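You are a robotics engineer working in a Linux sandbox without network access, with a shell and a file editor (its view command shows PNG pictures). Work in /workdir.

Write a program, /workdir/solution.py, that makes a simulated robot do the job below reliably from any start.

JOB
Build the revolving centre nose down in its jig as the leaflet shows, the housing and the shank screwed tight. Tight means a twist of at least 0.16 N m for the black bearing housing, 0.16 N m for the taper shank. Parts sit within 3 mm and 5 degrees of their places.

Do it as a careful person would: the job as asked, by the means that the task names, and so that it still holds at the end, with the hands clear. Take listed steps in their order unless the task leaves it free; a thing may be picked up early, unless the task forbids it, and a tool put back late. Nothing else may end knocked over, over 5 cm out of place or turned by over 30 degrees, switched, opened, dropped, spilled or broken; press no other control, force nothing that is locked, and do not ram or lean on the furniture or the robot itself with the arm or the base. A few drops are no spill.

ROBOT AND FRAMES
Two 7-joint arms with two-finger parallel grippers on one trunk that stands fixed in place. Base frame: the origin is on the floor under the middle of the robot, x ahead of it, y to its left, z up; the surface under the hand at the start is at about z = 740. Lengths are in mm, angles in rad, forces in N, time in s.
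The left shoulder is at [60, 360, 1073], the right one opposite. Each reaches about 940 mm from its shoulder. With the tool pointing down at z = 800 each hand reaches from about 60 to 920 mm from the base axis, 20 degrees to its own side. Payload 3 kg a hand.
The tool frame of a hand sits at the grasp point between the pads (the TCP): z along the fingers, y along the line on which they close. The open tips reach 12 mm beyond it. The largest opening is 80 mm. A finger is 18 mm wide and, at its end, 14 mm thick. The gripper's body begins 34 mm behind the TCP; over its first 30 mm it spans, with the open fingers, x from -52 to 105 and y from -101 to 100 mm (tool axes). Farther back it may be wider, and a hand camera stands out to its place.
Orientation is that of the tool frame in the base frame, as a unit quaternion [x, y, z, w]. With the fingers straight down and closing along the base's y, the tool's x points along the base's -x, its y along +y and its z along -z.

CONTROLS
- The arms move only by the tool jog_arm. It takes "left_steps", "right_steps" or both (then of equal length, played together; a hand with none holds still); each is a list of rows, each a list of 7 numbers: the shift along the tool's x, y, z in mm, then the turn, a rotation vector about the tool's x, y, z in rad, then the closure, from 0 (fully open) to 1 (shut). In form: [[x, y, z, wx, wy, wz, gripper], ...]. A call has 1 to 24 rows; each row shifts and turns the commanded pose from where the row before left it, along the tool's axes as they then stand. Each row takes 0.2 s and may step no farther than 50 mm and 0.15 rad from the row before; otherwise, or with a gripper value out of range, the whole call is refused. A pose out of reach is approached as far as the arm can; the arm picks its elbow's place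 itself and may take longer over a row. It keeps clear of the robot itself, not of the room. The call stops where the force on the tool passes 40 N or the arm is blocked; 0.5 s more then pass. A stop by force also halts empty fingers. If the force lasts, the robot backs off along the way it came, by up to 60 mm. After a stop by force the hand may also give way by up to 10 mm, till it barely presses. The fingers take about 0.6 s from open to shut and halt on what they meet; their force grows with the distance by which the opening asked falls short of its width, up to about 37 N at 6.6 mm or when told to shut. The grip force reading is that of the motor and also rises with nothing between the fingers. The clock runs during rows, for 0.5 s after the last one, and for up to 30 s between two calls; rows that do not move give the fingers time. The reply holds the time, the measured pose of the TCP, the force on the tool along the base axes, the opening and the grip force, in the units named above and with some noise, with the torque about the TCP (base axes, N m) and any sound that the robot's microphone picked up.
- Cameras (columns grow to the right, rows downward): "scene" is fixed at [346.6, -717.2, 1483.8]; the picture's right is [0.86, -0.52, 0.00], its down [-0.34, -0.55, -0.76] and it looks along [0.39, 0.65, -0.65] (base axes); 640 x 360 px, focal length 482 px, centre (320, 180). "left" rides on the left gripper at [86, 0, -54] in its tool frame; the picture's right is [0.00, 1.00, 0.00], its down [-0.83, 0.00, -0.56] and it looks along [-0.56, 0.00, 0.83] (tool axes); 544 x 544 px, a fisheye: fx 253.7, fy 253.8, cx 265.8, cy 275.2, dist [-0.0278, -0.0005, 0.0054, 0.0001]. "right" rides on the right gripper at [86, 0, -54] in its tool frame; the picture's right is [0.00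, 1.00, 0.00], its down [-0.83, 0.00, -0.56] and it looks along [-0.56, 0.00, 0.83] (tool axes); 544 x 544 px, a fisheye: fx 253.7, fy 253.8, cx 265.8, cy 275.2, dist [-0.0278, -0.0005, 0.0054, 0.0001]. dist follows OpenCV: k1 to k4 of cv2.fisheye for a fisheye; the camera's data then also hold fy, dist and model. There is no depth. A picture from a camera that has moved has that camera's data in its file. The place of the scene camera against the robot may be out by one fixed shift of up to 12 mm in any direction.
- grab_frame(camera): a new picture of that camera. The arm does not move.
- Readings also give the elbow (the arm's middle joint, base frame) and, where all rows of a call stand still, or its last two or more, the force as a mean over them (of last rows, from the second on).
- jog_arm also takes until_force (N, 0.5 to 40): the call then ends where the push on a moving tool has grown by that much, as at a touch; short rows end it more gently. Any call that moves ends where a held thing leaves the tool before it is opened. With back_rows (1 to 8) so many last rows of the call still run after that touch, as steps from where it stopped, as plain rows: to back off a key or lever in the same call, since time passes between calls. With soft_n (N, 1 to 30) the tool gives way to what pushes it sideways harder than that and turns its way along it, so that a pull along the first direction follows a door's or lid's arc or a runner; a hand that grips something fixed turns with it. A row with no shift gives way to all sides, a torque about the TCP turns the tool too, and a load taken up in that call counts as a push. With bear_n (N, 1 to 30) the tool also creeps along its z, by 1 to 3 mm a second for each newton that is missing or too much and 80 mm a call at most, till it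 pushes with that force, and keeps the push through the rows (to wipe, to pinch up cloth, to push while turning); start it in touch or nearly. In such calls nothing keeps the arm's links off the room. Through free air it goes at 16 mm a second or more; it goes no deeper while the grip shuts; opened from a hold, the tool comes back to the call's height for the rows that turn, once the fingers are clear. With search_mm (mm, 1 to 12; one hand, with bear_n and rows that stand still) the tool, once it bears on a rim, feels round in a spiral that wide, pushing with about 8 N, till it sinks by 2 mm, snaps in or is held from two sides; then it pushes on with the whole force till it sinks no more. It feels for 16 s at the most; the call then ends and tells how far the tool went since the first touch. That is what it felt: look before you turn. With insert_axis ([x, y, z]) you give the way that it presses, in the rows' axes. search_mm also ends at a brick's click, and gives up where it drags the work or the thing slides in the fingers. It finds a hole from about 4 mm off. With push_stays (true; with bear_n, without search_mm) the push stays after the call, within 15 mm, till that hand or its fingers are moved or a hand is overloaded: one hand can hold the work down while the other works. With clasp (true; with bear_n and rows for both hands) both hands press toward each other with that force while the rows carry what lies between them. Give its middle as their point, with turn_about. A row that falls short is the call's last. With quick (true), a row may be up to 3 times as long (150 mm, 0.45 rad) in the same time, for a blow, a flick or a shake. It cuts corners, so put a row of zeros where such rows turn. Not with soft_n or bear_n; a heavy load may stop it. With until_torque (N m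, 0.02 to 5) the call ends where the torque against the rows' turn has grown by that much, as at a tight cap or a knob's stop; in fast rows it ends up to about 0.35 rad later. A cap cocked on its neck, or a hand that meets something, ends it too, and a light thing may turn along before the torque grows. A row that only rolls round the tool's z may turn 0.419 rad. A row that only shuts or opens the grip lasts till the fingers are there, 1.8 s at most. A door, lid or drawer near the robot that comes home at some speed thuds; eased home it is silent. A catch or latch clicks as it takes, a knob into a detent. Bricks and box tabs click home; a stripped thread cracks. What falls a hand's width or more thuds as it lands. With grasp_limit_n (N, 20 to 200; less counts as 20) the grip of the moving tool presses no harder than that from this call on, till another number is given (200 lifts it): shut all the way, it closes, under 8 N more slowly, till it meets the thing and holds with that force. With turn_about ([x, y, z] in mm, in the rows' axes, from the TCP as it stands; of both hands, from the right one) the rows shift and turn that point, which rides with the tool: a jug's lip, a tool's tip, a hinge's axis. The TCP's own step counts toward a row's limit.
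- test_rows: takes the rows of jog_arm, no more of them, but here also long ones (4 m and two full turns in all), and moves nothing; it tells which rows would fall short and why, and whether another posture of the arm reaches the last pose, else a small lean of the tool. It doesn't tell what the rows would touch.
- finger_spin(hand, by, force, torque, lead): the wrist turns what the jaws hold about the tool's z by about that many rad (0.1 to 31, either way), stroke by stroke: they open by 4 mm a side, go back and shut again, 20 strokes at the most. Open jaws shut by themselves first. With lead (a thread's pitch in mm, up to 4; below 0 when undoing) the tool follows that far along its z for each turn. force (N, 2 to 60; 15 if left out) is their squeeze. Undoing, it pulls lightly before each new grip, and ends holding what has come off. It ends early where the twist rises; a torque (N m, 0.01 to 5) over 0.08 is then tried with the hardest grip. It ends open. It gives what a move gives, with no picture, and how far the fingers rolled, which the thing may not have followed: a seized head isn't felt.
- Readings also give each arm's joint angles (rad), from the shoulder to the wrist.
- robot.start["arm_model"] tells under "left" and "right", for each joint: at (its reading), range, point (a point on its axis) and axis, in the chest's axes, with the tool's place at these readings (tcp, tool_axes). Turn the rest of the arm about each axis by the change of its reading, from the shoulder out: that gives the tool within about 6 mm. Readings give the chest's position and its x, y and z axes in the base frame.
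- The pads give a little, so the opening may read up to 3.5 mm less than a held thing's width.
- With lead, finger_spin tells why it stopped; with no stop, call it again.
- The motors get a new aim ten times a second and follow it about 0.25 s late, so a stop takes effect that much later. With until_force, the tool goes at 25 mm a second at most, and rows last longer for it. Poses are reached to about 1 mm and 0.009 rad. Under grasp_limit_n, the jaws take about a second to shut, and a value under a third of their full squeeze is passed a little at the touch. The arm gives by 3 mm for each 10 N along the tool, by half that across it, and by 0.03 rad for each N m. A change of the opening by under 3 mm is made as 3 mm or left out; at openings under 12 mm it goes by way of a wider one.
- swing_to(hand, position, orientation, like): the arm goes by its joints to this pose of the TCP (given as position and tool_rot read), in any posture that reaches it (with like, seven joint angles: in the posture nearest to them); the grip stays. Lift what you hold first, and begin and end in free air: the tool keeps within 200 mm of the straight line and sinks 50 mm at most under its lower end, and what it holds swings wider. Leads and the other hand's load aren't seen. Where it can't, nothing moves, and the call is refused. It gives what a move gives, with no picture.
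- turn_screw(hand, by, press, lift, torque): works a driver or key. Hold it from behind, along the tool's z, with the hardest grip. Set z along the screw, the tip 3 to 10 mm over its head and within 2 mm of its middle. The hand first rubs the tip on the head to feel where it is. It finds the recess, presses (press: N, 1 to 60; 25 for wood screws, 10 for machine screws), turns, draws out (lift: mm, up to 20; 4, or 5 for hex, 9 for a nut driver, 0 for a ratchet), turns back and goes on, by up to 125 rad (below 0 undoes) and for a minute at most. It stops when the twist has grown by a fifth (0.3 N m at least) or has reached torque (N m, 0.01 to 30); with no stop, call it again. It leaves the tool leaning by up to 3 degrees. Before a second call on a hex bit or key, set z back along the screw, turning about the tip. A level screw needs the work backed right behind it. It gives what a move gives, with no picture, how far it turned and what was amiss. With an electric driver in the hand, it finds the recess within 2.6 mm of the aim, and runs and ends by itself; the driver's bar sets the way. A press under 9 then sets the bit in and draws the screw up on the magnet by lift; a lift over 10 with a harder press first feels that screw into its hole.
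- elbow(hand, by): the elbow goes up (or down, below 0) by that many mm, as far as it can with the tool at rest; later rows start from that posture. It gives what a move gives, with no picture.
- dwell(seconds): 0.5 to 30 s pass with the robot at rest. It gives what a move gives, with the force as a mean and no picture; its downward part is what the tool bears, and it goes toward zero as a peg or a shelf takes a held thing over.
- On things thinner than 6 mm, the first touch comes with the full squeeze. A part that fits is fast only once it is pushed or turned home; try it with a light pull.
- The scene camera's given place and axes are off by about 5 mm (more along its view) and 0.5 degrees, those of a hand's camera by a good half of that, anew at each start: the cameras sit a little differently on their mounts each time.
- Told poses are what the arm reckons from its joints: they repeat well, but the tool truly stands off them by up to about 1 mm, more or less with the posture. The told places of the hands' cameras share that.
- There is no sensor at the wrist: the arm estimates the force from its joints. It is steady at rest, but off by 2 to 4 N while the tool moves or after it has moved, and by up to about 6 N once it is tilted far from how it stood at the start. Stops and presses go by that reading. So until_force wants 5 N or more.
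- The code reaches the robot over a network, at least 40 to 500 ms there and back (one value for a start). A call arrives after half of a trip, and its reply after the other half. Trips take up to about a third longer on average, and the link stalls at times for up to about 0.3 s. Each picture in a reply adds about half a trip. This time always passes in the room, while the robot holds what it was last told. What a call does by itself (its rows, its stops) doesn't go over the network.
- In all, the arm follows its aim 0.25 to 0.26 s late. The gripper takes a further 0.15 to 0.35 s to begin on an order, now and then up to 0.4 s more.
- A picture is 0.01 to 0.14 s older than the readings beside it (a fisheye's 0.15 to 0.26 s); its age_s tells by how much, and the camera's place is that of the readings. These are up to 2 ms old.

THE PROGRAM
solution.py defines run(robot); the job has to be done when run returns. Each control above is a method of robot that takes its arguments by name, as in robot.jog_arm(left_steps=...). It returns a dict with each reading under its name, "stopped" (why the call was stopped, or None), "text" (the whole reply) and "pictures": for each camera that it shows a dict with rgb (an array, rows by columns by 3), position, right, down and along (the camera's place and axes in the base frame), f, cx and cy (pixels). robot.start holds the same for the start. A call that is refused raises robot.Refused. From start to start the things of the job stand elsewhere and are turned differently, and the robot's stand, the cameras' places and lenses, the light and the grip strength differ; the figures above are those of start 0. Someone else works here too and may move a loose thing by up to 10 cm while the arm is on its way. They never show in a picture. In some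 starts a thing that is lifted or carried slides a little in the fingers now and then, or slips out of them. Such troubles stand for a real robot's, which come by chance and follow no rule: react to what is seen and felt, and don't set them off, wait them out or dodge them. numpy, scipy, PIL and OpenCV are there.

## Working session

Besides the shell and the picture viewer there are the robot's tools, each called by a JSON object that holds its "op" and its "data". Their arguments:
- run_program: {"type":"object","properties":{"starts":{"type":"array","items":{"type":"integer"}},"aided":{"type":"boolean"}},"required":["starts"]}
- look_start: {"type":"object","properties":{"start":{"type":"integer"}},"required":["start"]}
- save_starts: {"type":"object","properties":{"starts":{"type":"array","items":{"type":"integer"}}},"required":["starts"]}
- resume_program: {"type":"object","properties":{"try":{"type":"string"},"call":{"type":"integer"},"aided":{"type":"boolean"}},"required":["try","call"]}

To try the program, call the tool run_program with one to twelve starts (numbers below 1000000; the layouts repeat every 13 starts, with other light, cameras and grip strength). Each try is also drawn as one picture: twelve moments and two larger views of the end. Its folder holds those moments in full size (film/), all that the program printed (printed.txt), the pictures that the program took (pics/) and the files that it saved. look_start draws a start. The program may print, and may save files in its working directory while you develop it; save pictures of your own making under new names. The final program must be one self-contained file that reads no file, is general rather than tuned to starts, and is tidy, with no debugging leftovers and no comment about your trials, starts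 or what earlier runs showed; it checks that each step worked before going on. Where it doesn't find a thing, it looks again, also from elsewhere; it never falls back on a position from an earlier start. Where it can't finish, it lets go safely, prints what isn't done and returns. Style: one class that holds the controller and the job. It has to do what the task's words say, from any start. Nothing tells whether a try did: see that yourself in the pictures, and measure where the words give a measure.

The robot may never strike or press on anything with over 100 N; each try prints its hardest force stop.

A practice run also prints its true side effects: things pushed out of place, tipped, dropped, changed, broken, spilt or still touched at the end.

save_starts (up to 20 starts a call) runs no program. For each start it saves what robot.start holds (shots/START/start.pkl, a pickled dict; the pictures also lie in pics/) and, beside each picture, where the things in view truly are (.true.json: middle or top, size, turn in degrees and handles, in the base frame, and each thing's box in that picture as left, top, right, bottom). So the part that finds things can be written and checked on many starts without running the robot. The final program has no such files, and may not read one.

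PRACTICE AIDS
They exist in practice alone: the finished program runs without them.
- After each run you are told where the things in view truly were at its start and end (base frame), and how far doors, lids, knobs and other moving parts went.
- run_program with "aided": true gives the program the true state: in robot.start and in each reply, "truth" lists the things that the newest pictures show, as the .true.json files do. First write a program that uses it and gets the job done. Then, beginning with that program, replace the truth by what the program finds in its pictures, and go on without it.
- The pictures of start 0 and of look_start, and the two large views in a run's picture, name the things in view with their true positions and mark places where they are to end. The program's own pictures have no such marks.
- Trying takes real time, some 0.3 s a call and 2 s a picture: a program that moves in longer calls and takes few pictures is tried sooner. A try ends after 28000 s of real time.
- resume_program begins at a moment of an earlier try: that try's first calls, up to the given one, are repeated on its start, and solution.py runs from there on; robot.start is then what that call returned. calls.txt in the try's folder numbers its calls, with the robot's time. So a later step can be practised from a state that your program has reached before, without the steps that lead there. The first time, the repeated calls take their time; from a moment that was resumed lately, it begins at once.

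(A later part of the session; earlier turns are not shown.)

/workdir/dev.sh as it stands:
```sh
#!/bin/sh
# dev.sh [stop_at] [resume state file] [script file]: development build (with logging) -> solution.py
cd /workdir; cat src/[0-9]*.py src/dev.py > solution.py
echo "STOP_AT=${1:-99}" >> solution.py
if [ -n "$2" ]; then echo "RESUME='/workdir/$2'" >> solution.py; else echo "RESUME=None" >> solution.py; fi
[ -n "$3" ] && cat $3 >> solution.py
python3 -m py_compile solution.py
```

```bash
cd /workdir && cat src/40_move.py src/50_plan.py
```

```text
    # ------------------------------------------------------------------ the arms

    def call(self, control, **arguments):
        reply = getattr(self.robot, control)(**arguments)
        self.state.update(reply)
        return reply

    def tool(self, hand):
        return self.frame(self.state[hand + "_position"], Rotation.from_quat(self.state[hand + "_tool_rot"]).as_matrix())

    def gap(self, hand):
        return self.state[hand + "_finger_gap"]

    def measure_arm(self, hand):
        """The few measures of an arm that decide what it reaches."""
        model = self.state["arm_model"][hand]
        points, ahead = np.array(model["point"]), np.array(model["tool_axes"][2])
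        wrist = model["tcp"] - points[4]
        rolls = np.sort(np.array(model["range"][6]) * np.sign(ahead @ model["axis"][6]))
        return SimpleNamespace(shoulder=self.state["chest position"] + points[0] @ np.array(self.state["chest axes"]),
                               span=norm(points[3] - points[0]) + norm(points[4] - points[3]),
                               hand_length=wrist @ ahead, wrist_offset=norm(np.cross(wrist, ahead)),
                               mid_roll=rolls.mean(), roll_room=np.ptp(rolls) / 2)

    def roll(self, hand, tools):
        """About how far the last joint stands from the middle of its range."""
        arm = self.arms[hand]
        back = np.einsum("...i,...ij->...j", arm.shoulder - tools[..., :3, 3], tools[..., :3, :3])
        return (np.arctan2(-back[..., 1], back[..., 0]) - arm.mid_roll + np.pi) % (2 * np.pi) - np.pi

    def wrist(self, hand, tools):
        """About where the wrist joint is at these tool poses: behind the hand, and beside it toward the shoulder."""
        arm, ahead = self.arms[hand], tools[..., :3, 2]
        back = arm.shoulder - tools[..., :3, 3]
        aside = back - (back * ahead).sum(-1, keepdims=True) * ahead
        return tools[..., :3, 3] - arm.hand_length * ahead + arm.wrist_offset * aside / norm(aside, axis=-1, keepdims=True)

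    def slack(self, hand, tools):
        """Millimetres of reach to spare at these tool poses; below zero they are out of reach."""
        arm = self.arms[hand]
        spare = arm.span - norm(self.wrist(hand, tools) - arm.shoulder, axis=-1)
        return np.where((abs(self.roll(hand, tools)) < arm.roll_room - 0.15) & (tools[..., 2, 2] < -0.45), spare, -99)

    @staticmethod
    def hand_boxes(gap):
        """The hand as boxes in the tool frame: fingertips, fingers, body, its side box, camera, stalk and flange."""
        g = gap / 2
        return np.array([[(-9.5, g, -7), (9.5, g + 14.5, 11.5)], [(-9.5, -g - 14.5, -7), (9.5, -g, 11.5)],
                         [(-11, g + 5, -34), (11, g + 27, -7)], [(-11, -g - 27, -34), (11, -g - 5, -7)],
                         [(-21, -101, -100), (21, 101, -34)], [(-52, -22, -100), (32, 22, -40)],
                         [(76, -12, -78), (106, 12, -47)], [(30, -6, -105), (90, 6, -64)],
                         [(-50, -50, -270), (50, 50, -100)]])

    def collides(self, hand, tools, gap, margin, skip=None, load=None, floor=BENCH):
        """Whether the hand, or its load (points in the tool frame), meets the bench or a thing at any of the poses."""
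        boxes = self.hand_boxes(gap)
        boxes += np.array([-1, 1])[:, None] * (margin + np.array([0, 0, 0, 0, 2, 2, 4, 4, 6]))[:, None, None]
        if load is not None:
            boxes = np.vstack([boxes, [[load.min(0) - margin, load.max(0) + margin]]])
        carried = [held.thing for held in self.held.values() if held]
        obstacles = [self.apply(thing.pose, self.skins[thing.kind]) for thing in self.things
                     if not any(thing is other for other in (skip, *carried))]
        obstacles = [points[points[:, 2] > floor] for points in obstacles if points[:, 2].max() > floor]
        for tool in tools:
            wrist = self.wrist(hand, tool)
            if min(wrist[2] - WRIST_ROOM, (boxes[4:9] * tool[2, :3]).min(1).sum(1).min() + tool[2, 3]) < BENCH:
                return True
            for points in obstacles:
                if points[:, 2].max() > wrist[2] - WRIST_ROOM and norm(points - wrist, axis=1).min() < WRIST_ROOM:
                    return True
                points = self.unapply(tool, points)
                near = (boxes[:, 0] < points.max(0)).all(1) & (boxes[:, 1] > points.min(0)).all(1)
                if any(((points > low) & (points < high)).all(1).any() for low, high in boxes[near]):
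                    return True
        return False

    def between(self, hand, start, end, stride=35.0, turn=0.14):
        """Poses along a straight way, with the wrist rolling the way round that its range allows."""
        rolls = self.roll(hand, np.array([start, end])) + self.arms[hand].mid_roll
        lean = np.cross(start[:3, 2], end[:3, 2])
        lean *= np.arctan2(norm(lean), start[:3, 2] @ end[:3, 2]) / (norm(lean) + 1e-12)
        rest = (self.turn(lean) @ start[:3, :3]).T @ end[:3, 0]
        spin = np.arctan2(rest[1], rest[0])
        spin += 2 * np.pi * np.round((rolls[1] - rolls[0] - spin) / (2 * np.pi))
        shift = end[:3, 3] - start[:3, 3]
        count = int(max(norm(shift) / stride, np.hypot(1.3 * norm(lean), spin) / turn)) + 1
        return [self.frame(start[:3, 3] + part * shift, self.turn(part * lean) @ start[:3, :3] @ self.turn(part * spin * Z))
                for part in np.arange(1, count + 1) / count]

    def rows(self, hand, start, poses):
        steps = [inv(a) @ b for a, b in zip([start, *poses], poses)]
        return [[*step[:3, 3].tolist(), *Rotation.from_matrix(step[:3, :3]).as_rotvec().tolist(), self.closure[hand]]
                for step in steps]

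    def can_reach(self, hand, stops):
        """Whether the arm's joints let the tool go through these poses."""
        poses = [self.tool(hand)]
        for stop in stops:
            poses += self.between(hand, poses[-1], stop, 300, 1.0)
        return "fall short" not in self.robot.test_rows(**{hand + "_steps": self.rows(hand, poses[0], poses[1:])})["text"]

    def commanded(self, hand):
        """About where the arm is told to be: where it is, and as much farther as a push on the tool holds it back."""
        force = np.array(self.state[hand + "_force"])
        return self.moved(self.tool(hand), -force / STIFFNESS * (norm(force) > 8))

    def follow(self, hand, poses, rest=0, **options):
        """Jog through the poses, then stand still for some rows. Returns why it was stopped, or None."""
        rows = self.rows(hand, self.commanded(hand), poses) + [[0.0] * 6 + [self.closure[hand]]] * rest
        for first in range(0, len(rows), 24):
            stopped = self.call("jog_arm", **{hand + "_steps": rows[first:first + 24]}, **options)["stopped"]
            if stopped:
                return stopped
        return None

    def miss(self, hand, goal):
        """How far the tool is from a pose, in millimetres; a turn counts as at a lever of 60 mm."""
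        error = inv(self.tool(hand)) @ goal
        return max(norm(error[:3, 3]), 60 * Rotation.from_matrix(error[:3, :3]).magnitude())

    def go(self, hand, goal, stride=20.0, turn=0.14, rest=0, **options):
        return self.follow(hand, self.between(hand, self.commanded(hand), goal, stride, turn), rest, **options)

    def shift(self, hand, by, stride=15.0, **options):
        return self.go(hand, self.moved(self.tool(hand), by), stride, **options)

    def set_gap(self, hand, gap, wait=True):
        """Open or shut the fingers, at once or with the next move."""
        self.closure[hand] = float(np.clip(1 - gap / OPEN, 0, 1))
        if wait:
            self.follow(hand, [], rest=2)

    def route(self, hand, start, goal):
        """The lowest way between two poses that keeps the hand and its load clear of everything known, or None."""
        held = self.held[hand]
        load = self.apply(held.grip, self.skins[held.thing.kind]) if held else None
        gap = max(self.gap(hand), OPEN * (1 - self.closure[hand]))
        detours = sorted(product((0, 25, 50, 80, 110, 140, 180, 240, 320), (0, 50, 110, 190)), key=sum)
        for margin, (rise, retreat) in product((12, 4), detours):
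            height = (min if held else max)(start[2, 3], goal[2, 3]) + rise
            stops = [start]
            for end, other in ((start, goal), (goal, start)):
                inward = (self.arms[hand].shoulder - end[:3, 3]) * (1, 1, 0)
                onward = (other[:3, 3] - end[:3, 3]) * (1, 1, 0)
                ramp = np.clip(2 * (end[2, 3] - height) / (norm(onward) + 1), 0, 1) * onward
                stops.append(self.moved(end, (height - end[2, 3]) * Z + ramp + retreat * inward / norm(inward)))
            way = [pose for a, b in zip(stops, stops[1:] + [goal]) for pose in self.between(hand, a, b)]
            inner = [pose for pose in way if min(abs(pose - end).max() for end in (start, goal)) > 0.01]
            if self.slack(hand, np.array(way)).min() > 0 and not self.collides(hand, inner, gap, margin, load=load):
                return way
        return None

    def travel(self, hand, goal):
        """Bring the hand to a pose in free air, with the other one out of the way."""
        other = HANDS[hand == HANDS[0]]
        if self.miss(other, self.home(other)) > 30 and norm(goal - self.home(hand)) > 1:
            self.travel(other, self.home(other))
        for _ in range(3):
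            way = self.route(hand, self.tool(hand), goal)
            if way is None:
                raise RuntimeError(f"no clear way for the {hand} hand")
            stopped = self.follow(hand, way, rest=2)
            if stopped:
                raise RuntimeError(f"the {hand} hand was stopped on its way: {stopped}")
            if self.miss(hand, goal) < 4:
                return
        raise RuntimeError(f"the {hand} hand fell short of its goal")

    def home(self, hand):
        shoulder = self.arms[hand].shoulder
        return self.frame((shoulder[0] + 420, 1.15 * shoulder[1], BENCH + 290), DOWN)

    def look(self, hand):
        return self.make_view(hand, self.robot.grab_frame(camera=hand)["pictures"][hand])

    # ------------------------------------------------------------------ planning

    @staticmethod
    def stands(pose):
        return pose[2, 2] > 0.7

    def floor_under(self, thing):
        """The height below which the fingertips must not go next to a thing."""
        lowest = self.apply(thing.pose, self.skins[thing.kind])[:, 2].min()
        return BENCH + 8 * (self.over_rack(self.middle(thing.kind, thing.pose), 4) and lowest > BENCH + 4)

    @staticmethod
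    def way_out(tools):
        """The steepest way up along which the open fingers leave what is between them."""
        way = Z - tools[..., 2, 1, None] * tools[..., :3, 1]
        return way / norm(way, axis=-1, keepdims=True)

    def grasps(self, thing):
        """All ways to take a thing: tool poses, widths between the fingers and costs."""
        kind, pose, short = thing.kind, thing.pose, self.length(thing.kind) < 30
        angles = np.array(list(product(range(0, 360, 10 if self.stands(pose) else 4), range(-180, 180, 5))))
        turns = pose[:3, :3] @ Rotation.from_euler("ZY", angles, degrees=True).as_matrix() @ DOWN
        families = []
        for height, width, cost, *sides in GRIPS[kind]:
            fitting = np.isin(angles[:, 0] % 180, sides) if sides else slice(None)
            families.append((turns[fitting], height, 8 if short else 3, width, cost))
        if kind == "housing":
            across = turns[angles[:, 1] == 90]
            families += [(across @ self.turn(Z * side * np.pi / 2), 35.5, 21.5, 71, 1.5) for side in (-1, 1)]
        lowest = self.floor_under(thing) + np.clip(self.length(kind) / 4 - 1.7, -0.7, 1.5)
        tools, widths, costs = [], [], []
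        for axes, height, depth, width, cost in families:
            axes = axes[(axes[:, 2, 2] < -0.45) & (abs(axes[:, 2, 1]) < 0.62)]
            contact = np.outer(-np.clip(18 * axes[:, 2, 0], -5, 5) * short, X) + depth * Z
            family = np.tile(np.eye(4), (len(axes), 1, 1))
            family[:, :3, :3] = axes
            family[:, :3, 3] = self.apply(pose, height * Z) - np.einsum("nij,nj->ni", axes, contact)
            corners = self.hand_boxes(width + FINGER_ROOM)[:2, :, None] * axes[:, 2]
            sunk = lowest - corners.min(1).sum(2).min(0) - family[:, 2, 3]
            lift = np.maximum(sunk, 0) / self.way_out(family)[:, 2]
            family[:, :3, 3] += lift[:, None] * self.way_out(family)
            good = lift < (3.6 if short else 6)
            tools += list(family[good])
            widths += [width] * good.sum()
            costs += list((cost + 2 * abs(axes[:, 2, 1]) + 0.03 * lift)[good])
        return SimpleNamespace(tools=np.reshape(tools, (-1, 4, 4)), widths=np.array(widths), costs=np.array(costs), clear={})

    def can_take(self, hand, thing, pick, width):
        """Whether the hand gets to a grasp and away again without touching anything."""
        x, _, z = self.apply(inv(pick) @ thing.pose, self.skins[thing.kind]).T
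        way = [self.moved(pick, up * self.way_out(pick)) for up in (0, 20, HOVER)]
        return not (((z < -32) & (abs(x) < 23)).any() or self.collides(
            hand, way, width + FINGER_ROOM, 1.5, thing, floor=self.floor_under(thing) + 0.3))

    def strain(self, hand, tools):
        """How awkward these tool poses are for the arm; infinite where it can't get there."""
        slack = self.slack(hand, tools)
        cost = (2 * np.arccos(np.clip(-tools[..., 2, 2], -1, 1)) ** 2 + 0.3 * (tools[..., 2, 2] > -0.999)
                + 0.3 * (self.roll(hand, tools) / 2.7) ** 4 + 6 / (np.maximum(slack, 0) + 3))
        return np.where(slack > 3, cost, np.inf)

    def plans(self, thing, grasps, goal, drop=20.0, host=None):
        """Ways to carry a thing to a goal pose that it enters from drop mm above, the easiest first.

        The host is the thing that takes it there, if it isn't the bench. The goal's turn about its own axis is
        free, except for the flats of the nose ring in the jig.
        """
        final = host is self.host()
        keyed = final and thing.kind == "nose ring"
        goals = np.array([goal @ self.frame(axes=self.turn(Z * spin))
                          for spin in np.radians(np.arange(0, 360, 180 if keyed else 10))])
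        picks, costs = grasps.tools, grasps.costs.copy()
        if keyed:
            costs[grasps.widths != GRIPS["nose ring"][0][1]] = np.inf
        if final and thing.kind in THREADS:
            costs[picks[:, :3, 2] @ thing.pose[:3, 2] > -0.999] = np.inf
        places = goals[None] @ (inv(thing.pose) @ picks)[:, None]
        above = self.frame(drop * Z)
        # The camera sees a held ring best from above and a long part best from its side.
        sight = places[..., 2, 0] * (-1.0 if self.length(thing.kind) < 30 else 0.6)
        totals = np.array([(costs + self.strain(hand, picks))[:, None] + np.maximum(sight, 0)
                           + np.maximum(self.strain(hand, places), self.strain(hand, above @ places)) for hand in HANDS])
        ranks = np.argsort(totals, axis=None)[:np.isfinite(totals).sum()]
        tried = 0
        for h, i, j in zip(*np.unravel_index(ranks, totals.shape)):
            hand, place, width = HANDS[h], places[i, j], grasps.widths[i]
            if (hand, i) not in grasps.clear:
                grasps.clear[hand, i] = self.can_take(hand, thing, picks[i], width)
            if grasps.clear[hand, i]:
                if not self.collides(hand, [self.frame(4 * Z) @ place, above @ place], width + FINGER_ROOM, 1.0, thing):
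                    yield SimpleNamespace(hand=hand, pick=picks[i], place=place, goal=goals[j], width=width, drop=drop,
                                          host=host, final=final, cost=totals[h, i, j])
                tried += 1
                if tried > 1500:
                    return

    def free_spots(self, thing):
        """Clear places on the bench that both arms reach well, the best first."""
        taken = np.any([self.footprint(other, 0) for other in self.things if other is not thing], 0)
        room = MAP_STEP * cv2.distanceTransform((~taken).astype(np.uint8), cv2.DIST_L2, 5)
        wish = (630, np.clip(thing.pose[1, 3], -300, -20), BENCH)
        merit = np.minimum(room, 110) - 0.2 * norm(MAP - wish, axis=-1)
        merit[(room < self.length(thing.kind) / 2 + 30) | (abs(MAP[..., 0] - 675) > 65)] = -np.inf
        for _ in range(6):
            peak = np.unravel_index(merit.argmax(), merit.shape)
            if np.isfinite(merit[peak]):
                yield MAP[peak]
            merit[norm(MAP - MAP[peak], axis=-1) < 70] = -np.inf

    def onward(self, thing, grasps):
        """Plans that bring a part to its seat, or that stand it up if it has to be screwed in."""
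        if thing.kind not in THREADS or self.stands(thing.pose):
            drop = self.length(self.host().kind) - SEATS[self.done] + APPROACH
            yield from self.plans(thing, grasps, self.seat(), drop, self.host())
        elif thing.kind == "housing":
            for spot in islice(self.free_spots(thing), 3):
                yield from self.plans(thing, grasps, self.frame((*spot[:2], BENCH)))
        elif self.thing("block"):
            block = self.thing("block")
            yield from self.plans(thing, grasps, block.pose @ self.frame(SHANK_HOLE), 10 + APPROACH, block)

    def relays(self, thing, grasps):
        """Plans that lay a part down on a clear place, turned so that it is easy to take on from there."""
        short = self.length(thing.kind) < 30
        upright = short or (thing.kind == "housing" and self.stands(thing.pose))
        rest = (0, self.length(thing.kind) / 2) if upright else RESTS[thing.kind][0]
        for skew, spot in product((0,) if upright else (0, 25, -25, 60, -60, 110, -110), list(self.free_spots(thing))):
            x, y, _ = self.arms[HANDS[0]].shoulder - spot
            goal = self.rest_pose(thing.kind, spot, rest, np.arctan2(y, x) + np.radians(skew))
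            yield from islice(self.plans(thing, grasps, goal), 3)

    def moves(self, thing):
        """Plans for a part: straight on where that is easy, else by way of a better place on the bench."""
        grasps = self.grasps(thing)
        easy = EASY_STANDING if self.stands(thing.pose) else EASY_LYING
        yield from islice(takewhile(lambda plan: plan.cost < easy, self.onward(thing, grasps)), 300)
        yield from self.relays(thing, grasps)
        yield from islice(self.onward(thing, grasps), 300)

    def host(self):
        return self.thing("work") or self.thing("jig")

    def seat(self):
        """The pose in which the next part belongs."""
        return self.host().pose @ self.frame(SEATS[self.done] * Z)

    def add_to_work(self, thing):
        """Make the next part one with the assembly."""
        seat = SEATS[self.done]
        solids = [{key: value if key == "flats" else [(h + seat, r) for h, r in value] for key, value in solid.items()}
                  for solid in SHAPES[ORDER[self.done]]]
        self.forget(thing)
        if not self.done:
            self.things.append(SimpleNamespace(kind="work", pose=self.host().pose, loose=False))
        self.shapes = {**self.shapes, "work": self.shapes.get("work", []) + solids}
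        self.skins = {**self.skins, "work": self.skin("work")}
        self.done += 1

    def hemmed_in(self):
        """The parts that the growing assembly would keep the hand from."""
        future, parts = copy(self), []
        for kind in ORDER[self.done:]:
            thing = future.thing(kind)
            if thing and norm(self.middle(kind, thing.pose) - self.host().pose[:3, 3]) < 220:
                parts += [] if next(future.moves(thing), None) else [thing]
            future.add_to_work(thing)
            future.skins["work"] *= (1.3, 1.3, 1.06)
        return parts
```

```bash
cd /workdir && cat src/60_job.py src/dev.py
```

```text
    # ------------------------------------------------------------------ looking

    def survey(self):
        """Photograph the whole bench, each time from other places, and find the fixtures and the loose parts."""
        ahead, height, sides = SURVEYS[self.surveys % len(SURVEYS)]
        self.surveys += 1
        views = []
        for hand, row in zip(HANDS, sides):
            self.set_gap(hand, OPEN)
            for y in row:
                self.travel(hand, self.frame((ahead, y, BENCH + height), DOWN))
                views.append(self.look(hand))
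            if self.mount[hand] is self.told_mount[hand]:
                self.calibrate(views[-len(row):])
        self.take_stock(views, ORDER[self.done:])

    def two_views(self, hand, pose):
        """A picture from beside a tool pose and one from the pose itself, where the hand stays."""
        level = np.cross(pose[:3, 1], Z) / norm(np.cross(pose[:3, 1], Z))
        besides = (self.moved(pose, self.turn(Z * angle) @ level * 70 + rise * Z)
                   for rise in (0, 30, 70) for angle in np.radians([0, 45, -45, 90, -90, 135, -135, 180]))
        clear = (b for b in besides if self.slack(hand, b) > 3 and not self.collides(hand, [b], self.gap(hand), 12))
        views = []
        for stop in (*islice(clear, 1), pose):
            self.travel(hand, stop)
            views.append(self.look(hand))
        return views

    def blockers(self, thing):
        """The things that may hide some of this one."""
        middle = self.middle(thing.kind, thing.pose)
        return [(other.kind, other.pose) for other in self.things if other is not thing and other.kind != "leaflet"
                and norm(self.apply(other.pose, self.skins[other.kind]) - middle, axis=1).min() < 90]

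    def upright_over(self, point):
        """The hand that reaches a point best with its fingers straight down, and that tool pose."""
        pose = self.frame(point, DOWN)
        return max(HANDS, key=lambda hand: self.slack(hand, pose)), pose

    def measure(self, fixture):
        """Measure a fixture's place from close by."""
        views = self.two_views(*self.upright_over(self.apply(fixture.pose, (self.length(fixture.kind) + 60) * Z)))
        pose, score = self.search(views, fixture.kind, [fixture.pose], self.grid([X, Y], 8, 0.75), UPRIGHT)
        if score < LEAST_LIKENESS[fixture.kind]:
            raise RuntimeError(f"the {fixture.kind} is not where it was seen")
        fixture.pose, fixture.measured = pose, True

    def inspect(self, thing, plan):
        """Measure a part's pose from close by."""
        self.set_gap(plan.hand, plan.width + FINGER_ROOM, wait=False)
        views = self.two_views(plan.hand, self.moved(plan.pick, HOVER * self.way_out(plan.pick)))
        kind, blockers = thing.kind, self.blockers(thing)
        in_block = kind == "shank" and self.stands(thing.pose)
        poses = [thing.pose] if in_block else self.rest_poses(kind, self.middle(kind, thing.pose))
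        pose, _ = self.search(views, kind, poses, self.grid([X, Y], 22, 1.1), blockers=blockers, tries=4)
        freedom = ANY_WAY if 0.7 < pose[2, 2] < 0.99 else UPRIGHT
        pose, score = self.search(views, kind, [pose], self.grid([X, Y], 3, 0.5), freedom, blockers)
        if score < LEAST_LIKENESS[kind]:
            self.forget(thing)
            raise RuntimeError(f"the {kind} is not where it was seen")
        thing.pose = pose

    def check_hold(self, view):
        """See whether the held part has slid or swung between the fingers, and if so, how it sits now."""
        held, tool = self.held[view.hand], view.tool
        kind, expected = held.thing.kind, view.tool @ held.grip
        across, closing, along = tool[:3, :3].T
        freedom = np.array([[*across, 0, 0, 0], [*(0.15 * along), 0, 0, 0], [0, 0, 0, *(0.01 * closing)]])
        pose, score = self.search([view], kind, [expected], self.grid([across], 2, 0.5), freedom)
        swung = [self.moved(expected, turn=closing * angle, about=self.apply(tool, 5 * Z))
                 for angle in np.radians(np.arange(-24, 25, 3))]
        other, better = self.search([view], kind, swung, self.grid([across, along], 10, 0.8), freedom)
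        if better > score + 0.1:
            pose = other
        ends = np.outer((0, 1), Z * self.length(kind))
        if norm(self.apply(pose, ends) - self.apply(expected, ends), axis=1).max() > 2:
            held.grip = inv(tool) @ pose
        held.thing.pose = tool @ held.grip

    def aim(self, plan):
        """Look at the held part and at its goal. Returns the tool pose that brings the one into the other."""
        view, host = self.look(plan.hand), plan.host
        self.check_hold(view)
        if host and host.kind == "work" and self.done > 1:
            pose, score = self.search([view], "work", [host.pose], self.grid([X, Y], 4, 0.5), ON_BENCH[:2],
                                      self.blockers(host))
            if score > 0.3:
                plan.goal = pose @ self.frame(SEATS[self.done] * Z, pose[:3, :3].T @ plan.goal[:3, :3])
        return plan.goal @ inv(self.held[plan.hand].grip)

    # ------------------------------------------------------------------ handling

    def choose(self, plans):
        """The first of these plans that the arm's joints allow."""
        refused = []
        for plan in plans:
            turns = np.array([plan.pick[:3, :3], plan.place[:3, :3]])
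            if not any(hand == plan.hand and abs(turns - other).max() < 0.2 for hand, other in refused):
                stops = [self.frame(HOVER * Z) @ plan.pick, plan.pick, self.frame(plan.drop * Z) @ plan.place, plan.place]
                if self.can_reach(plan.hand, stops):
                    return plan
                refused.append((plan.hand, turns))
        raise RuntimeError("there is no way to take the part")

    def holds(self, hand):
        held = self.held[hand]
        return bool(held) and -3.8 < self.gap(hand) - held.width < 2.5

    def pick(self, thing, plan):
        """Take a part and lift it."""
        hand, out = plan.hand, self.way_out(plan.pick)
        self.set_gap(hand, plan.width + FINGER_ROOM, wait=False)
        self.travel(hand, self.moved(plan.pick, HOVER * out))
        self.go(hand, plan.pick, 5, until_force=8)
        if self.miss(hand, plan.pick) > 3.5:
            raise RuntimeError(f"the fingers met something on their way to the {thing.kind}")
        self.set_gap(hand, 0)
        grip = inv(self.tool(hand)) @ thing.pose
        middle = self.middle(thing.kind, grip)
        centred = self.moved(grip, -middle[1] * Y, np.cross(Y, grip[:3, 2]) * grip[1, 2], middle)
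        self.held[hand] = SimpleNamespace(thing=thing, grip=centred, width=plan.width)
        if not self.holds(hand):
            self.held[hand] = None
            raise RuntimeError(f"the fingers did not close on the {thing.kind}")
        if self.shift(hand, HOVER * out) or not self.holds(hand):
            raise RuntimeError(f"the {thing.kind} did not come up with the hand")

    def sink(self, hand, height, force):
        """Lower the tool toward a height till it meets this force. Returns how far above that height it is then."""
        self.shift(hand, (height - 4 - force / STIFFNESS - self.tool(hand)[2, 3]) * Z, 5, until_force=force)
        return self.tool(hand)[2, 3] - height

    def lower(self, thing, plan):
        """Set the held part on or into its goal, far enough to let go, feeling for the way in if it meets a rim."""
        hand = plan.hand
        safe = SAFE_HEIGHTS.get(thing.kind, plan.drop - APPROACH - 3.5) if plan.final else 4
        for width in (4, 5, 7):
            place = self.aim(plan)
            self.go(hand, self.frame((plan.drop - 8) * Z) @ place, 5)
            height = self.sink(hand, place[2, 3], 7)
            for _ in range(2):
                if safe < height < plan.drop - APPROACH - 3.5:
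                    height = self.sink(hand, place[2, 3], 14)
                if height > safe and plan.host and self.holds(hand):
                    self.follow(hand, [], rest=2, bear_n=9, search_mm=width, insert_axis=(-place[2, :3]).tolist())
                    before, height = height, self.sink(hand, place[2, 3], 7)
                    if height > before - 2:
                        break
            if height <= safe or not self.holds(hand):
                return
            self.shift(hand, (plan.drop - height) * Z, rest=2)
        raise RuntimeError(f"the {thing.kind} does not go down into its place")

    def release(self, thing, plan):
        self.set_gap(plan.hand, max(plan.width + FINGER_ROOM, self.gap(plan.hand)))
        self.held[plan.hand], thing.pose = None, plan.goal
        self.shift(plan.hand, max(plan.drop, HOVER) * self.way_out(self.tool(plan.hand)))

    def put(self, thing, plan):
        """Carry the held part to its goal and leave it there."""
        self.travel(plan.hand, self.frame(plan.drop * Z) @ plan.place)
        if not self.holds(plan.hand):
            raise RuntimeError(f"the {thing.kind} has slipped")
        self.lower(thing, plan)
        if plan.final and thing.kind in THREADS:
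            self.screw(plan.hand, thing.kind)
        self.release(thing, plan)

    def screw(self, hand, kind):
        """Turn the part between the fingers down its thread till it withstands the tightening torque."""
        pitch, torque = THREADS[kind]
        for _ in range(5):
            if self.call("finger_spin", hand=hand, by=31, force=20, torque=torque, lead=pitch)["stopped"]:
                self.set_gap(hand, 0)
                if self.go(hand, self.tool(hand) @ self.frame(axes=self.turn(0.2 * Z)), turn=0.02, until_torque=torque):
                    self.tight.add(kind)
                    return

    def press(self, kind):
        """Push the next part home with the fingertips. Returns how far above its seat its top stays."""
        top = self.apply(self.seat(), (self.length(kind) + FINGERTIP) * Z)
        clear = max(top[2], BENCH + self.length(self.host().kind) + FINGERTIP) + 22
        hand, above = self.upright_over((*top[:2], clear))
        self.set_gap(hand, PRESS_GAPS.get(kind, 19), wait=False)
        for force in (30, 37):
            self.travel(hand, above)
            height = self.sink(hand, top[2], force)
            self.go(hand, above)
            if height < 2:
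                break
            above = self.moved(above, turn=Z * (1 if hand == "left" else -1))
        return height

    def recover(self):
        """After a mishap: lay down what a hand still holds, and bring the hands up clear of everything."""
        for hand in HANDS:
            held = self.held[hand]
            if held and self.gap(hand) > 8:
                self.shift(hand, max(0, BENCH + 150 - self.tool(hand)[2, 3]) * Z)
                held.thing.pose = self.tool(hand) @ held.grip
                grasp = SimpleNamespace(tools=self.tool(hand)[None], widths=np.array([held.width]), costs=np.zeros(1),
                                        clear={(other, 0): other == hand for other in HANDS})
                plan = self.choose(self.relays(held.thing, grasp))
                self.travel(hand, self.frame(HOVER * Z) @ plan.place)
                self.sink(hand, plan.place[2, 3], 7)
                self.release(held.thing, plan)
            elif self.tool(hand)[2, 3] < BENCH + 200:
                self.set_gap(hand, self.gap(hand) + FINGER_ROOM)
                self.shift(hand, HOVER * self.way_out(self.tool(hand)))
            if held:
                self.held[hand] = None
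                self.forget(held.thing)

    # ------------------------------------------------------------------ the job

    def move(self, thing, options):
        """Look closely at a part, take it and put it where the best of its plans leads. Returns that plan."""
        plan = next(options(thing), None)
        if plan is None:
            raise RuntimeError(f"there is no way to take the {thing.kind}")
        if plan.host and plan.host.kind in FIXTURES and not plan.host.measured:
            self.measure(plan.host)
        self.inspect(thing, plan)
        plan = self.choose(options(thing))
        self.pick(thing, plan)
        self.put(thing, plan)
        return plan

    def advance(self):
        """Do the next step toward seating the next part."""
        kind = ORDER[self.done]
        if not all(map(self.thing, (*FIXTURES, kind))):
            return self.survey()
        thing = self.thing(kind)
        if self.move(thing, self.moves).final:
            height = self.press(kind)
            if abs(height) > 2.4:
                self.forget(thing)
                raise RuntimeError(f"the top of the {kind} is {height:.1f} mm off its height")
            self.add_to_work(thing)

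    def run(self):
        if not self.things:
            self.survey()
            for thing in self.hemmed_in():
                self.move(thing, lambda part: self.relays(part, self.grasps(part)))
        for _ in range(40):
            if self.done == len(ORDER):
                break
            try:
                self.advance()
            except RuntimeError as trouble:
                print(trouble)
                self.troubles += 1
                if self.troubles > 3:
                    break
                self.recover()
        for hand in HANDS:
            self.travel(hand, self.home(hand))


def run(robot):
    CentreBuilder(robot).run()


# ---- development wrapper (never part of the final file)
import pickle, time, traceback, os
np.set_printoptions(precision=2, suppress=True, linewidth=200)
NAMES={'bronze nose ring':'nose ring','pointed spindle':'spindle','large ball bearing':'large bearing','bronze spacer':'spacer','black thrust washer':'washer','ball cage':'cage','small ball bearing':'small bearing','black bearing housing':'housing','taper shank':'shank'}
def tilt(T): return np.degrees(np.arccos(np.clip(abs(T[2,2]),0,1)))
def draw(v,view,kind,T,S=200,half=None,txt='',blockers=()):
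    P,uv,n=v.edges_in(view,kind,T,3.5,blockers)
    if not len(uv): return np.zeros((S,S,3),np.uint8)
    c=(uv.max(0)+uv.min(0))/2; half=half or (uv.max(0)-uv.min(0)).max()/2*1.3+6; s=S/2/half
    A=np.array([[s,0,S/2-s*c[0]],[0,s,S/2-s*c[1]]])
    im=cv2.warpAffine(np.ascontiguousarray(np.asarray(view.lens['rgb'])[...,::-1]),A,(S,S),flags=cv2.INTER_CUBIC); im=(255*np.clip(im/200.,0,1)**.7).astype(np.uint8)
    for p in uv@A[:,:2].T+A[:,2]: cv2.circle(im,tuple((p*16).astype(int).tolist()),8,(255,255,0),-1,cv2.LINE_AA,4)
    cv2.putText(im,txt,(2,12),0,.4,(0,255,255),1)
    return im
class Stop(BaseException): pass
class Dev(CentreBuilder):
    def __init__(s,robot,resume=None):
        s.n=0; s.logf=open('log.txt','w'); s.shots=[]; s.crops=[]; s.depth=0; s.truth=None; s.stop_at=99; s.quiet=False
        if resume:
            d=pickle.load(open(resume,'rb')); s.robot=robot; s.__dict__.update(d); s.state.update(robot.start); s.shapes={**s.shapes,**SHAPES}; s.skins={k:s.skin(k) for k in s.shapes}
        else: super().__init__(robot)
    def log(s,*a): print(*a,file=s.logf,flush=True)
    def dump(s):
        d={k:v for k,v in s.__dict__.items() if k not in('robot','logf','shots','crops','skins','stop_at','depth')}
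        d['state']={k:v for k,v in s.state.items() if k!='pictures' and not k.startswith('stopped in')}
        pickle.dump(d,open(f'state{s.n}.pkl','wb')); s.log(f'## state{s.n} done={s.done}')
    def call(s,control,**k):
        s.n+=1; r=super().call(control,**k); h=k.get('hand') or ('left' if 'left_steps' in k else 'right')
        o={a:(np.round(b,2).tolist() if not isinstance(b,str) else b) for a,b in k.items() if not a.endswith('steps') and a!='hand'}
        extra=[l for l in r['text'].splitlines() if not l.startswith(('left_','right_','t:','chest','left joints','right joints','stopped in'))]
        s.log('   ',s.n,h[0].upper(),control if control!='jog_arm' else len(k[h+'_steps']),o or '',f"t{r['t']:.0f}",r[h+'_position'],f'{tilt(s.tool(h)):.0f}d F',r[h+'_force'],'gap',r[h+'_finger_gap'],r[h+'_grip_force'],'STOP '+str(r['stopped']).replace('the force on the tool changed by as much as was asked','TOUCH').split('; the commanded')[0].replace('stopped in ','').replace(' (right hand)','').replace(' (left hand)','') if r['stopped'] else '',' / '.join(extra) if o else '')
        return r
    def look(s,hand):
        s.n+=1; r=s.robot.grab_frame(camera=hand); w=s.make_view(hand,r['pictures'][hand]); w.n=s.n; s.truth=r.get('truth') or s.truth
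        s.shots.append(dict(n=s.n,hand=hand,picture=r['pictures'][hand],gap=s.gap(hand),truth=r.get('truth'),done=s.done)); s.log('   ',s.n,'look',hand); return w
    def true(s,kind,c):
        ts=[t for t in s.truth or [] if NAMES.get(t['name'])==kind]
        if not ts: return ''
        t=min(ts,key=lambda t:norm(t['centre']-c)); return f"true {t['centre']} tilt {t['tilt']} yaw {t['yaw']}"
    def take_stock(s,*a,**k):
        s.quiet=True; super().take_stock(*a,**k); s.quiet=False
        s.log('stock',[(t.kind,s.middle(t.kind,t.pose).round().tolist(),round(float(getattr(t,'score',0)),2)) for t in s.things])
    def search(s,views,kind,poses,*a,**k):
        P,sc=super().search(views,kind,poses,*a,**k)
        if not s.quiet:
            c=s.middle(kind,P); s.log(f'  fit#{len(s.crops)}',kind,c,'d',c-s.middle(kind,poses[0]),f'tilt {tilt(P):.1f} score {sc:.2f}',s.true(kind,c))
            s.crops.append(draw(s,views[-1],kind,P,txt=f'#{len(s.crops)} c{getattr(views[-1],"n",0)} {sc:.2f}'))
        return P,sc
    def can_reach(s,hand,stops):
        s.n+=1; r=super().can_reach(hand,stops)
        if not r: s.log('  !! test_rows refused',hand,[round(tilt(T)) for T in stops],[round(float(s.slack(hand,T))) for T in stops],[round(float(s.roll(hand,T)),1) for T in stops])
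        return r
    def check_hold(s,view):
        h=s.held[view.hand]; g=h.grip; s.log('  <expect',s.middle(h.thing.kind,view.tool@g)); super().check_hold(view)
        if h.grip is not g: s.log('  !! grip changed',s.middle(h.thing.kind,h.grip)-s.middle(h.thing.kind,g),np.degrees(Rotation.from_matrix(h.grip[:3,:3]@g[:3,:3].T).as_rotvec()))
    def recover(s):
        s.log('  !! recover',traceback.format_exc().splitlines()[-1]); super().recover()
    def choose(s,*a,**k):
        t=time.time(); p=super().choose(*a,**k)
        s.log('  plan',f'{time.time()-t:.1f}s',p and f'{p.hand} {tilt(p.pick):.0f}>{tilt(p.place):.0f} w{p.width} cost {p.cost:.1f} final {p.final}')
        return p
    def advance(s):
        s.dump()
        if s.done>=s.stop_at: raise Stop()
        return super().advance()
    def finish(s):
        pickle.dump(dict(shots=s.shots,mount=s.mount,told=s.told_mount,things=s.things),open('shots.pkl','wb'))
        for k in range(0,len(s.crops),24):
            ims=s.crops[k:k+24]; ims+=[ims[0]*0]*(-len(ims)%6)
            cv2.imwrite(f'fits{k//24}.png',np.vstack([np.hstack(ims[i:i+6]) for i in range(0,len(ims),6)]))
def wrap(name):
    def f(s,*a,**k):
        s.log(' >',name); r=getattr(CentreBuilder,name)(s,*a,**k)
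        if isinstance(r,(bool,float,np.bool_,str)): s.log(' <',name,r)
        return r
    setattr(Dev,name,f)
for name in ('survey','inspect','pick','put','check_seat','screw','press','lower','release','aim'):
    if hasattr(CentreBuilder,name): wrap(name)
def run(robot):
    v=Dev(robot,RESUME); v.stop_at=STOP_AT; t=time.time()
    try: (globals().get('script') or Dev.run)(v)
    except Stop: pass
    except Exception: print(traceback.format_exc()[-900:])
    v.finish(); print(f'done {v.done} calls {v.n} real {time.time()-t:.0f}s')
```

```bash
cd /workdir && ./dev.sh && cat tmp/lg.sh tmp/ed.py tmp/off.py tmp/plan.py tmp/det.py && ls runs tmp
```

```text
#!/bin/sh
# lg.sh run [from] [to]: the telling lines of a dev log
grep -E "fit#|plan|\{|##|<|STOP|!!" /workdir/runs/$1/log.txt | sed -n "${2:-1},${3:-999}p" | sed "s/'until_force'/uf/; s/, 'insert_axis'[^}]*//; s/the [a-z]* tool went since the first touch/went/; s/  */ /g; s/'//g" | cut -c1-${W:-170}
import re
def sub(f,a,b,n=1):
    import glob
    p=glob.glob(f'/workdir/src/{f}*.py')[0]; s=open(p).read(); assert a in s,(p,a); open(p,'w').write(s.replace(a,b) if n==0 else s.replace(a,b,n))
def method(f,name,new):
    "replace (or delete) a whole method"
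    import glob
    p=glob.glob(f'/workdir/src/{f}*.py')[0]; s=open(p).read()
    m=re.search(r'(    @staticmethod\n)?    def '+name+r'\(.*?\n\n(?=    def |    @|    # ---|\ndef |\Z)',s,re.S); assert m,name
    open(p,'w').write(s[:m.start()]+(new.strip('\n')+'\n\n' if new else '')+s[m.end():])
import sys,glob,pickle,time,json,re
exec(compile(''.join(open(f).read() for f in sorted(glob.glob('/workdir/src/[0-9]*.py'))),'/workdir/tmp/built.py','exec'))
open('/workdir/tmp/built.py','w').write(''.join(open(f).read() for f in sorted(glob.glob('/workdir/src/[0-9]*.py'))))
np.set_printoptions(precision=2,suppress=True,linewidth=200)
NAMES={'bronze nose ring':'nose ring','pointed spindle':'spindle','large ball bearing':'large bearing','bronze spacer':'spacer','black thrust washer':'washer','ball cage':'cage','small ball bearing':'small bearing','black bearing housing':'housing','taper shank':'shank'}
def load(s,keep=None):
    st,D=pickle.load(open(f'/workdir/runs/005_start{s}/data.pkl','rb'))
    v=CentreBuilder(SimpleNamespace(start=st))
    W=[v.make_view(h,st['pictures'][h]) for h in('left','right')]
    for w in W: w.tag='start'; w.truth=st['truth']
    for o in D:
        if keep and NAMES.get(o['tag'],o['tag']) not in (*keep,'survey'): continue
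        w=v.make_view(o['hand'],o['pictures'][o['hand']]); w.tag=NAMES.get(o['tag'],o['tag']); w.truth=o['truth']; W.append(w)
    for h in('left','right'): v.calibrate([w for w in W if w.hand==h and w.tag=='survey'])
    if keep: W=[w for w in W if w.tag in keep]
    return v,W,[(NAMES[t['name']],t) for t in st['truth'] if t['name'] in NAMES]
def draw(v,view,kind,T,S=200,half=None,txt='',blockers=()):
    P,uv,n=v.edges_in(view,kind,T,2.5,blockers)
    if not len(uv): return np.zeros((S,S,3),np.uint8)
    c=(uv.max(0)+uv.min(0))/2; half=half or (uv.max(0)-uv.min(0)).max()/2*1.2+3; s=S/2/half
    A=np.array([[s,0,S/2-s*c[0]],[0,s,S/2-s*c[1]]])
    im=cv2.warpAffine(np.ascontiguousarray(view.lens['rgb'][...,::-1]),A,(S,S),flags=cv2.INTER_CUBIC); im=(255*np.clip(im/200.,0,1)**.7).astype(np.uint8)
    for p in uv@A[:,:2].T+A[:,2]: cv2.circle(im,tuple((p*16).astype(int).tolist()),8,(255,255,0),-1,cv2.LINE_AA,4)
    cv2.putText(im,txt,(2,12),0,.4,(0,255,255),1)
    return im
def sheet(f,ims,cols):
    ims=list(ims)
    while len(ims)%cols: ims.append(ims[0]*0)
    cv2.imwrite(f,np.vstack([np.hstack(ims[i:i+cols]) for i in range(0,len(ims),cols)]))
from off import *
tl=lambda T:np.degrees(np.arccos(min(1,-T[2,2])))*(1 if T[2,0]>-.01 else -1)
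for s in [int(a) for a in sys.argv[1:]]:
    st=pickle.load(open(f'/workdir/shots/{s}/start.pkl','rb')); v=CentreBuilder(SimpleNamespace(start=st)); v.things=pickle.load(open(f'things{s}.pkl','rb'))
    t0=time.time();o=''
    def do(th,p):
        v.held[p.hand]=SimpleNamespace(thing=th,grip=inv(p.pick)@th.pose); v.state[p.hand+'_finger_gap']=p.width; v.closure[p.hand]=1
        w=v.route(p.hand,v.moved(p.pick,HOVER*v.way_out(p.pick)),v.frame(p.drop*Z)@p.place); v.held[p.hand]=None; th.pose=p.goal
        return f' {p.hand[0].upper()}{tl(p.pick):.0f}>{tl(p.place):.0f}{"L"*int(p.width>70)} {p.cost:.1f}'+(' NOWAY' if w is None else '')
    for th in v.hemmed_in():
        p=next(v.relays(th,v.grasps(th)),None); o+=f' early {th.kind[:4]}'+(do(th,p) if p else ' NONE')
    for k in ORDER:
        th=v.thing(k); o+=f'|{k[:3]}'
        for n in range(4):
            p=next(v.moves(th),None)
            if not p: o+=' NONE'; break
            o+=do(th,p)
            if p.final: break
        v.add_to_work(th)
    print(s,f'{time.time()-t0:.0f}s',o,flush=True)
from off import *
for s in [int(a) for a in sys.argv[1:]]:
    v,W,T=load(s,('survey',)); t=time.time(); F=[]; S=v.search
    def search(views,kind,*a,**k):
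        r=S(views,kind,*a,**k); F.append(SimpleNamespace(kind=kind,pose=r[0],score=r[1])); return r
    v.search=search
    v.take_stock(W,ORDER)
    o=f'{s} {time.time()-t:.0f}s '
    for th in v.things:
        c=v.middle(th.kind,th.pose)
        if th.kind=='leaflet': o+=f"leaf{th.pose[:2,3].round()}|";continue
        alt=max([f.score for f in F if f.kind==th.kind and all(norm(v.middle(f.kind,f.pose)-v.middle(u.kind,u.pose))>12 for u in v.things if u.kind==th.kind)],default=0)
        if th.loose: o+=f"{th.kind[:4]} {min(norm(c-t['centre']) for k,t in T if k==th.kind):.0f} {th.score:.2f}/{alt:.2f}|"
        else: o+=f"{th.kind[:1]}{c[:2].round()}{th.score:.2f}|"
    print(o.replace('0.','.'),len(v.things),flush=True); pickle.dump(v.things,open(f'things{s}.pkl','wb'))
runs:
002_start1
003_start0
004_start0
005_start1
005_start10
005_start11
005_start12
005_start2
005_start3
005_start4
005_start5
005_start6
005_start7
005_start8
005_start9
006_start7
007_start7
008_start7
009_start7
010_start7
011_start7
012_start7

tmp:
a.png
b.png
base.py
built.py
c.png
cal0.json
cal0.py
cal1.py
cal12.pkl
cam.py
close.py
col.py
d1.txt
d2.txt
dbg.py
det.py
dims.py
dims2.py
ed.py
housing.png
lg.sh
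m0.py
mont.py
o1.txt
o2.txt
off.py
pads.py
pads2.py
plan.py
rights.png
s1.py
scenes.png
shank.png
shapes.py
sheet.py
show.py
spindle.png
things1.pkl
things10.pkl
things11.pkl
things12.pkl
things2.pkl
things3.pkl
things4.pkl
things5.pkl
things6.pkl
things7.pkl
things8.pkl
things9.pkl
why.py
```

{"op": "run_program", "data": {"starts": [0,1,2], "aided": true}}

```text
start 0: the program ran to its end; ended at 1060 s after 318 calls; force stops 0; side effects: none; picture: runs/013_start0/film.png
truly, at the start (base frame, mm): bronze nose ring middle [605.0, 271.0, 751.0], turned -101.0 degrees; pointed spindle middle [860.0, -155.0, 756.0], turned -170.0 degrees; large ball bearing middle [852.0, -56.0, 745.0], turned 168.0 degrees; bronze spacer middle [737.0, 92.0, 745.0], turned 121.0 degrees; black thrust washer middle [805.0, 190.0, 762.0], turned -90.0 degrees; ball cage middle [811.0, 95.0, 750.0], turned -86.0 degrees; black thrust washer middle [805.0, 50.0, 762.0], turned -90.0 degrees; small ball bearing middle [840.0, 292.0, 744.0], turned -153.0 degrees; black bearing housing middle [778.0, -274.0, 764.0], turned -147.0 degrees; taper shank middle [841.0, -411.0, 751.0], turned 62.0 degrees
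truly, at the end (base frame, mm): bronze nose ring middle [770.0, -109.0, 787.0], turned -92.0 degrees; pointed spindle middle [770.0, -110.0, 799.0], turned -56.0 degrees; large ball bearing middle [770.0, -110.0, 807.0], turned 112.0 degrees; black thrust washer middle [770.0, -110.0, 825.0], turned -170.0 degrees; ball cage middle [770.0, -110.0, 829.0], turned -80.0 degrees; black thrust washer middle [770.0, -110.0, 834.0], turned -135.0 degrees; small ball bearing middle [770.0, -110.0, 840.0], turned 131.0 degrees; black bearing housing middle [770.0, -109.0, 826.0], turned -145.0 degrees; taper shank middle [770.0, -109.0, 894.0], turned -164.0 degrees
done 10 calls 318 real 1470s

start 1: the program ran to its end; ended at 929 s after 468 calls; force stops 1, the hardest at 40 N; side effects: centre housing on the floor; picture: runs/013_start1/film.png
truly, at the start (base frame, mm): bronze nose ring middle [594.0, -56.0, 751.0], turned 144.0 degrees; pointed spindle middle [686.0, -127.0, 756.0], turned 6.0 degrees; large ball bearing middle [655.0, 88.0, 745.0], turned 24.0 degrees; bronze spacer middle [748.0, 27.0, 745.0], turned -59.0 degrees; black thrust washer middle [805.0, 190.0, 762.0], turned -90.0 degrees; ball cage middle [805.0, 120.0, 762.0], turned -90.0 degrees; black thrust washer middle [805.0, 50.0, 762.0], turned -90.0 degrees; small ball bearing middle [907.0, 167.0, 744.0], turned 36.0 degrees; black bearing housing middle [872.0, -87.0, 764.0], turned 122.0 degrees; taper shank middle [648.0, -196.0, 751.0], turned -101.0 degrees
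truly, at the end (base frame, mm): 
the housing did not come up with the hand
the right hand was stopped on its way: stopped in row 10 (right hand): the held thing left the tool; the commanded pose is now the measured one
the left hand fell short of its goal
the left hand fell short of its goal
Traceback (most recent call last):
  File "solution.py", line 1204, in run
    try: (globals().get('script') or Dev.run)(v)
         ~~~~~~~~~~~~~~~~~~~~~~~~~~~~~~~~~~~~^^^
  File "solution.py", line 1117, in run
    self.travel(hand, self.home(hand))
    ~~~~~~~~~~~^^^^^^^^^^^^^^^^^^^^^^^
  File "solution.py", line 681, in travel
    raise RuntimeError(f"the {hand} hand fell short of its goal")
RuntimeError: the left hand fell short of its goal

done 8 calls 468 real 662s

start 2: the program ran to its end; ended at 426 s after 189 calls; force stops 0; side effects: none; picture: runs/013_start2/film.png
truly, at the start (base frame, mm): bronze nose ring middle [848.0, 385.0, 751.0], turned -170.0 degrees; pointed spindle middle [644.0, -8.0, 756.0], turned 74.0 degrees; large ball bearing middle [717.0, 394.0, 745.0], turned 30.0 degrees; bronze spacer middle [747.0, 119.0, 745.0], turned -85.0 degrees; black thrust washer middle [805.0, 290.0, 762.0], turned -90.0 degrees; ball cage middle [800.0, 199.0, 756.0], turned -84.0 degrees; black thrust washer middle [805.0, 150.0, 762.0], turned -90.0 degrees; small ball bearing middle [864.0, 241.0, 744.0], turned 98.0 degrees; black bearing housing middle [645.0, -138.0, 764.0], turned -108.0 degrees; taper shank middle [856.0, -126.0, 751.0], turned 111.0 degrees
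truly, at the end (base frame, mm): bronze nose ring middle [770.0, -10.0, 787.0], turned 90.0 degrees; pointed spindle middle [770.0, -10.0, 799.0], turned 73.0 degrees; large ball bearing middle [770.0, -10.0, 807.0], turned -6.0 degrees; bronze spacer middle [598.0, 151.0, 745.0], turned -16.0 degrees; black thrust washer middle [805.0, 290.0, 762.0], turned -90.0 degrees; ball cage middle [800.0, 199.0, 756.0], turned -84.0 degrees; black thrust washer middle [805.0, 150.0, 762.0], turned -90.0 degrees; small ball bearing middle [864.0, 241.0, 744.0], turned 98.0 degrees; black bearing housing middle [642.0, -137.0, 764.0], turned -152.0 degrees; taper shank middle [856.0, -126.0, 751.0], turned 111.0 degrees
the left hand was stopped on its way: stopped in row 4 (left hand): the held thing left the tool; the commanded pose is now the measured one
the left hand fell short of its goal
the spacer is not where it was seen
the top of the spacer is -9.3 mm off its height
done 3 calls 189 real 302s
```

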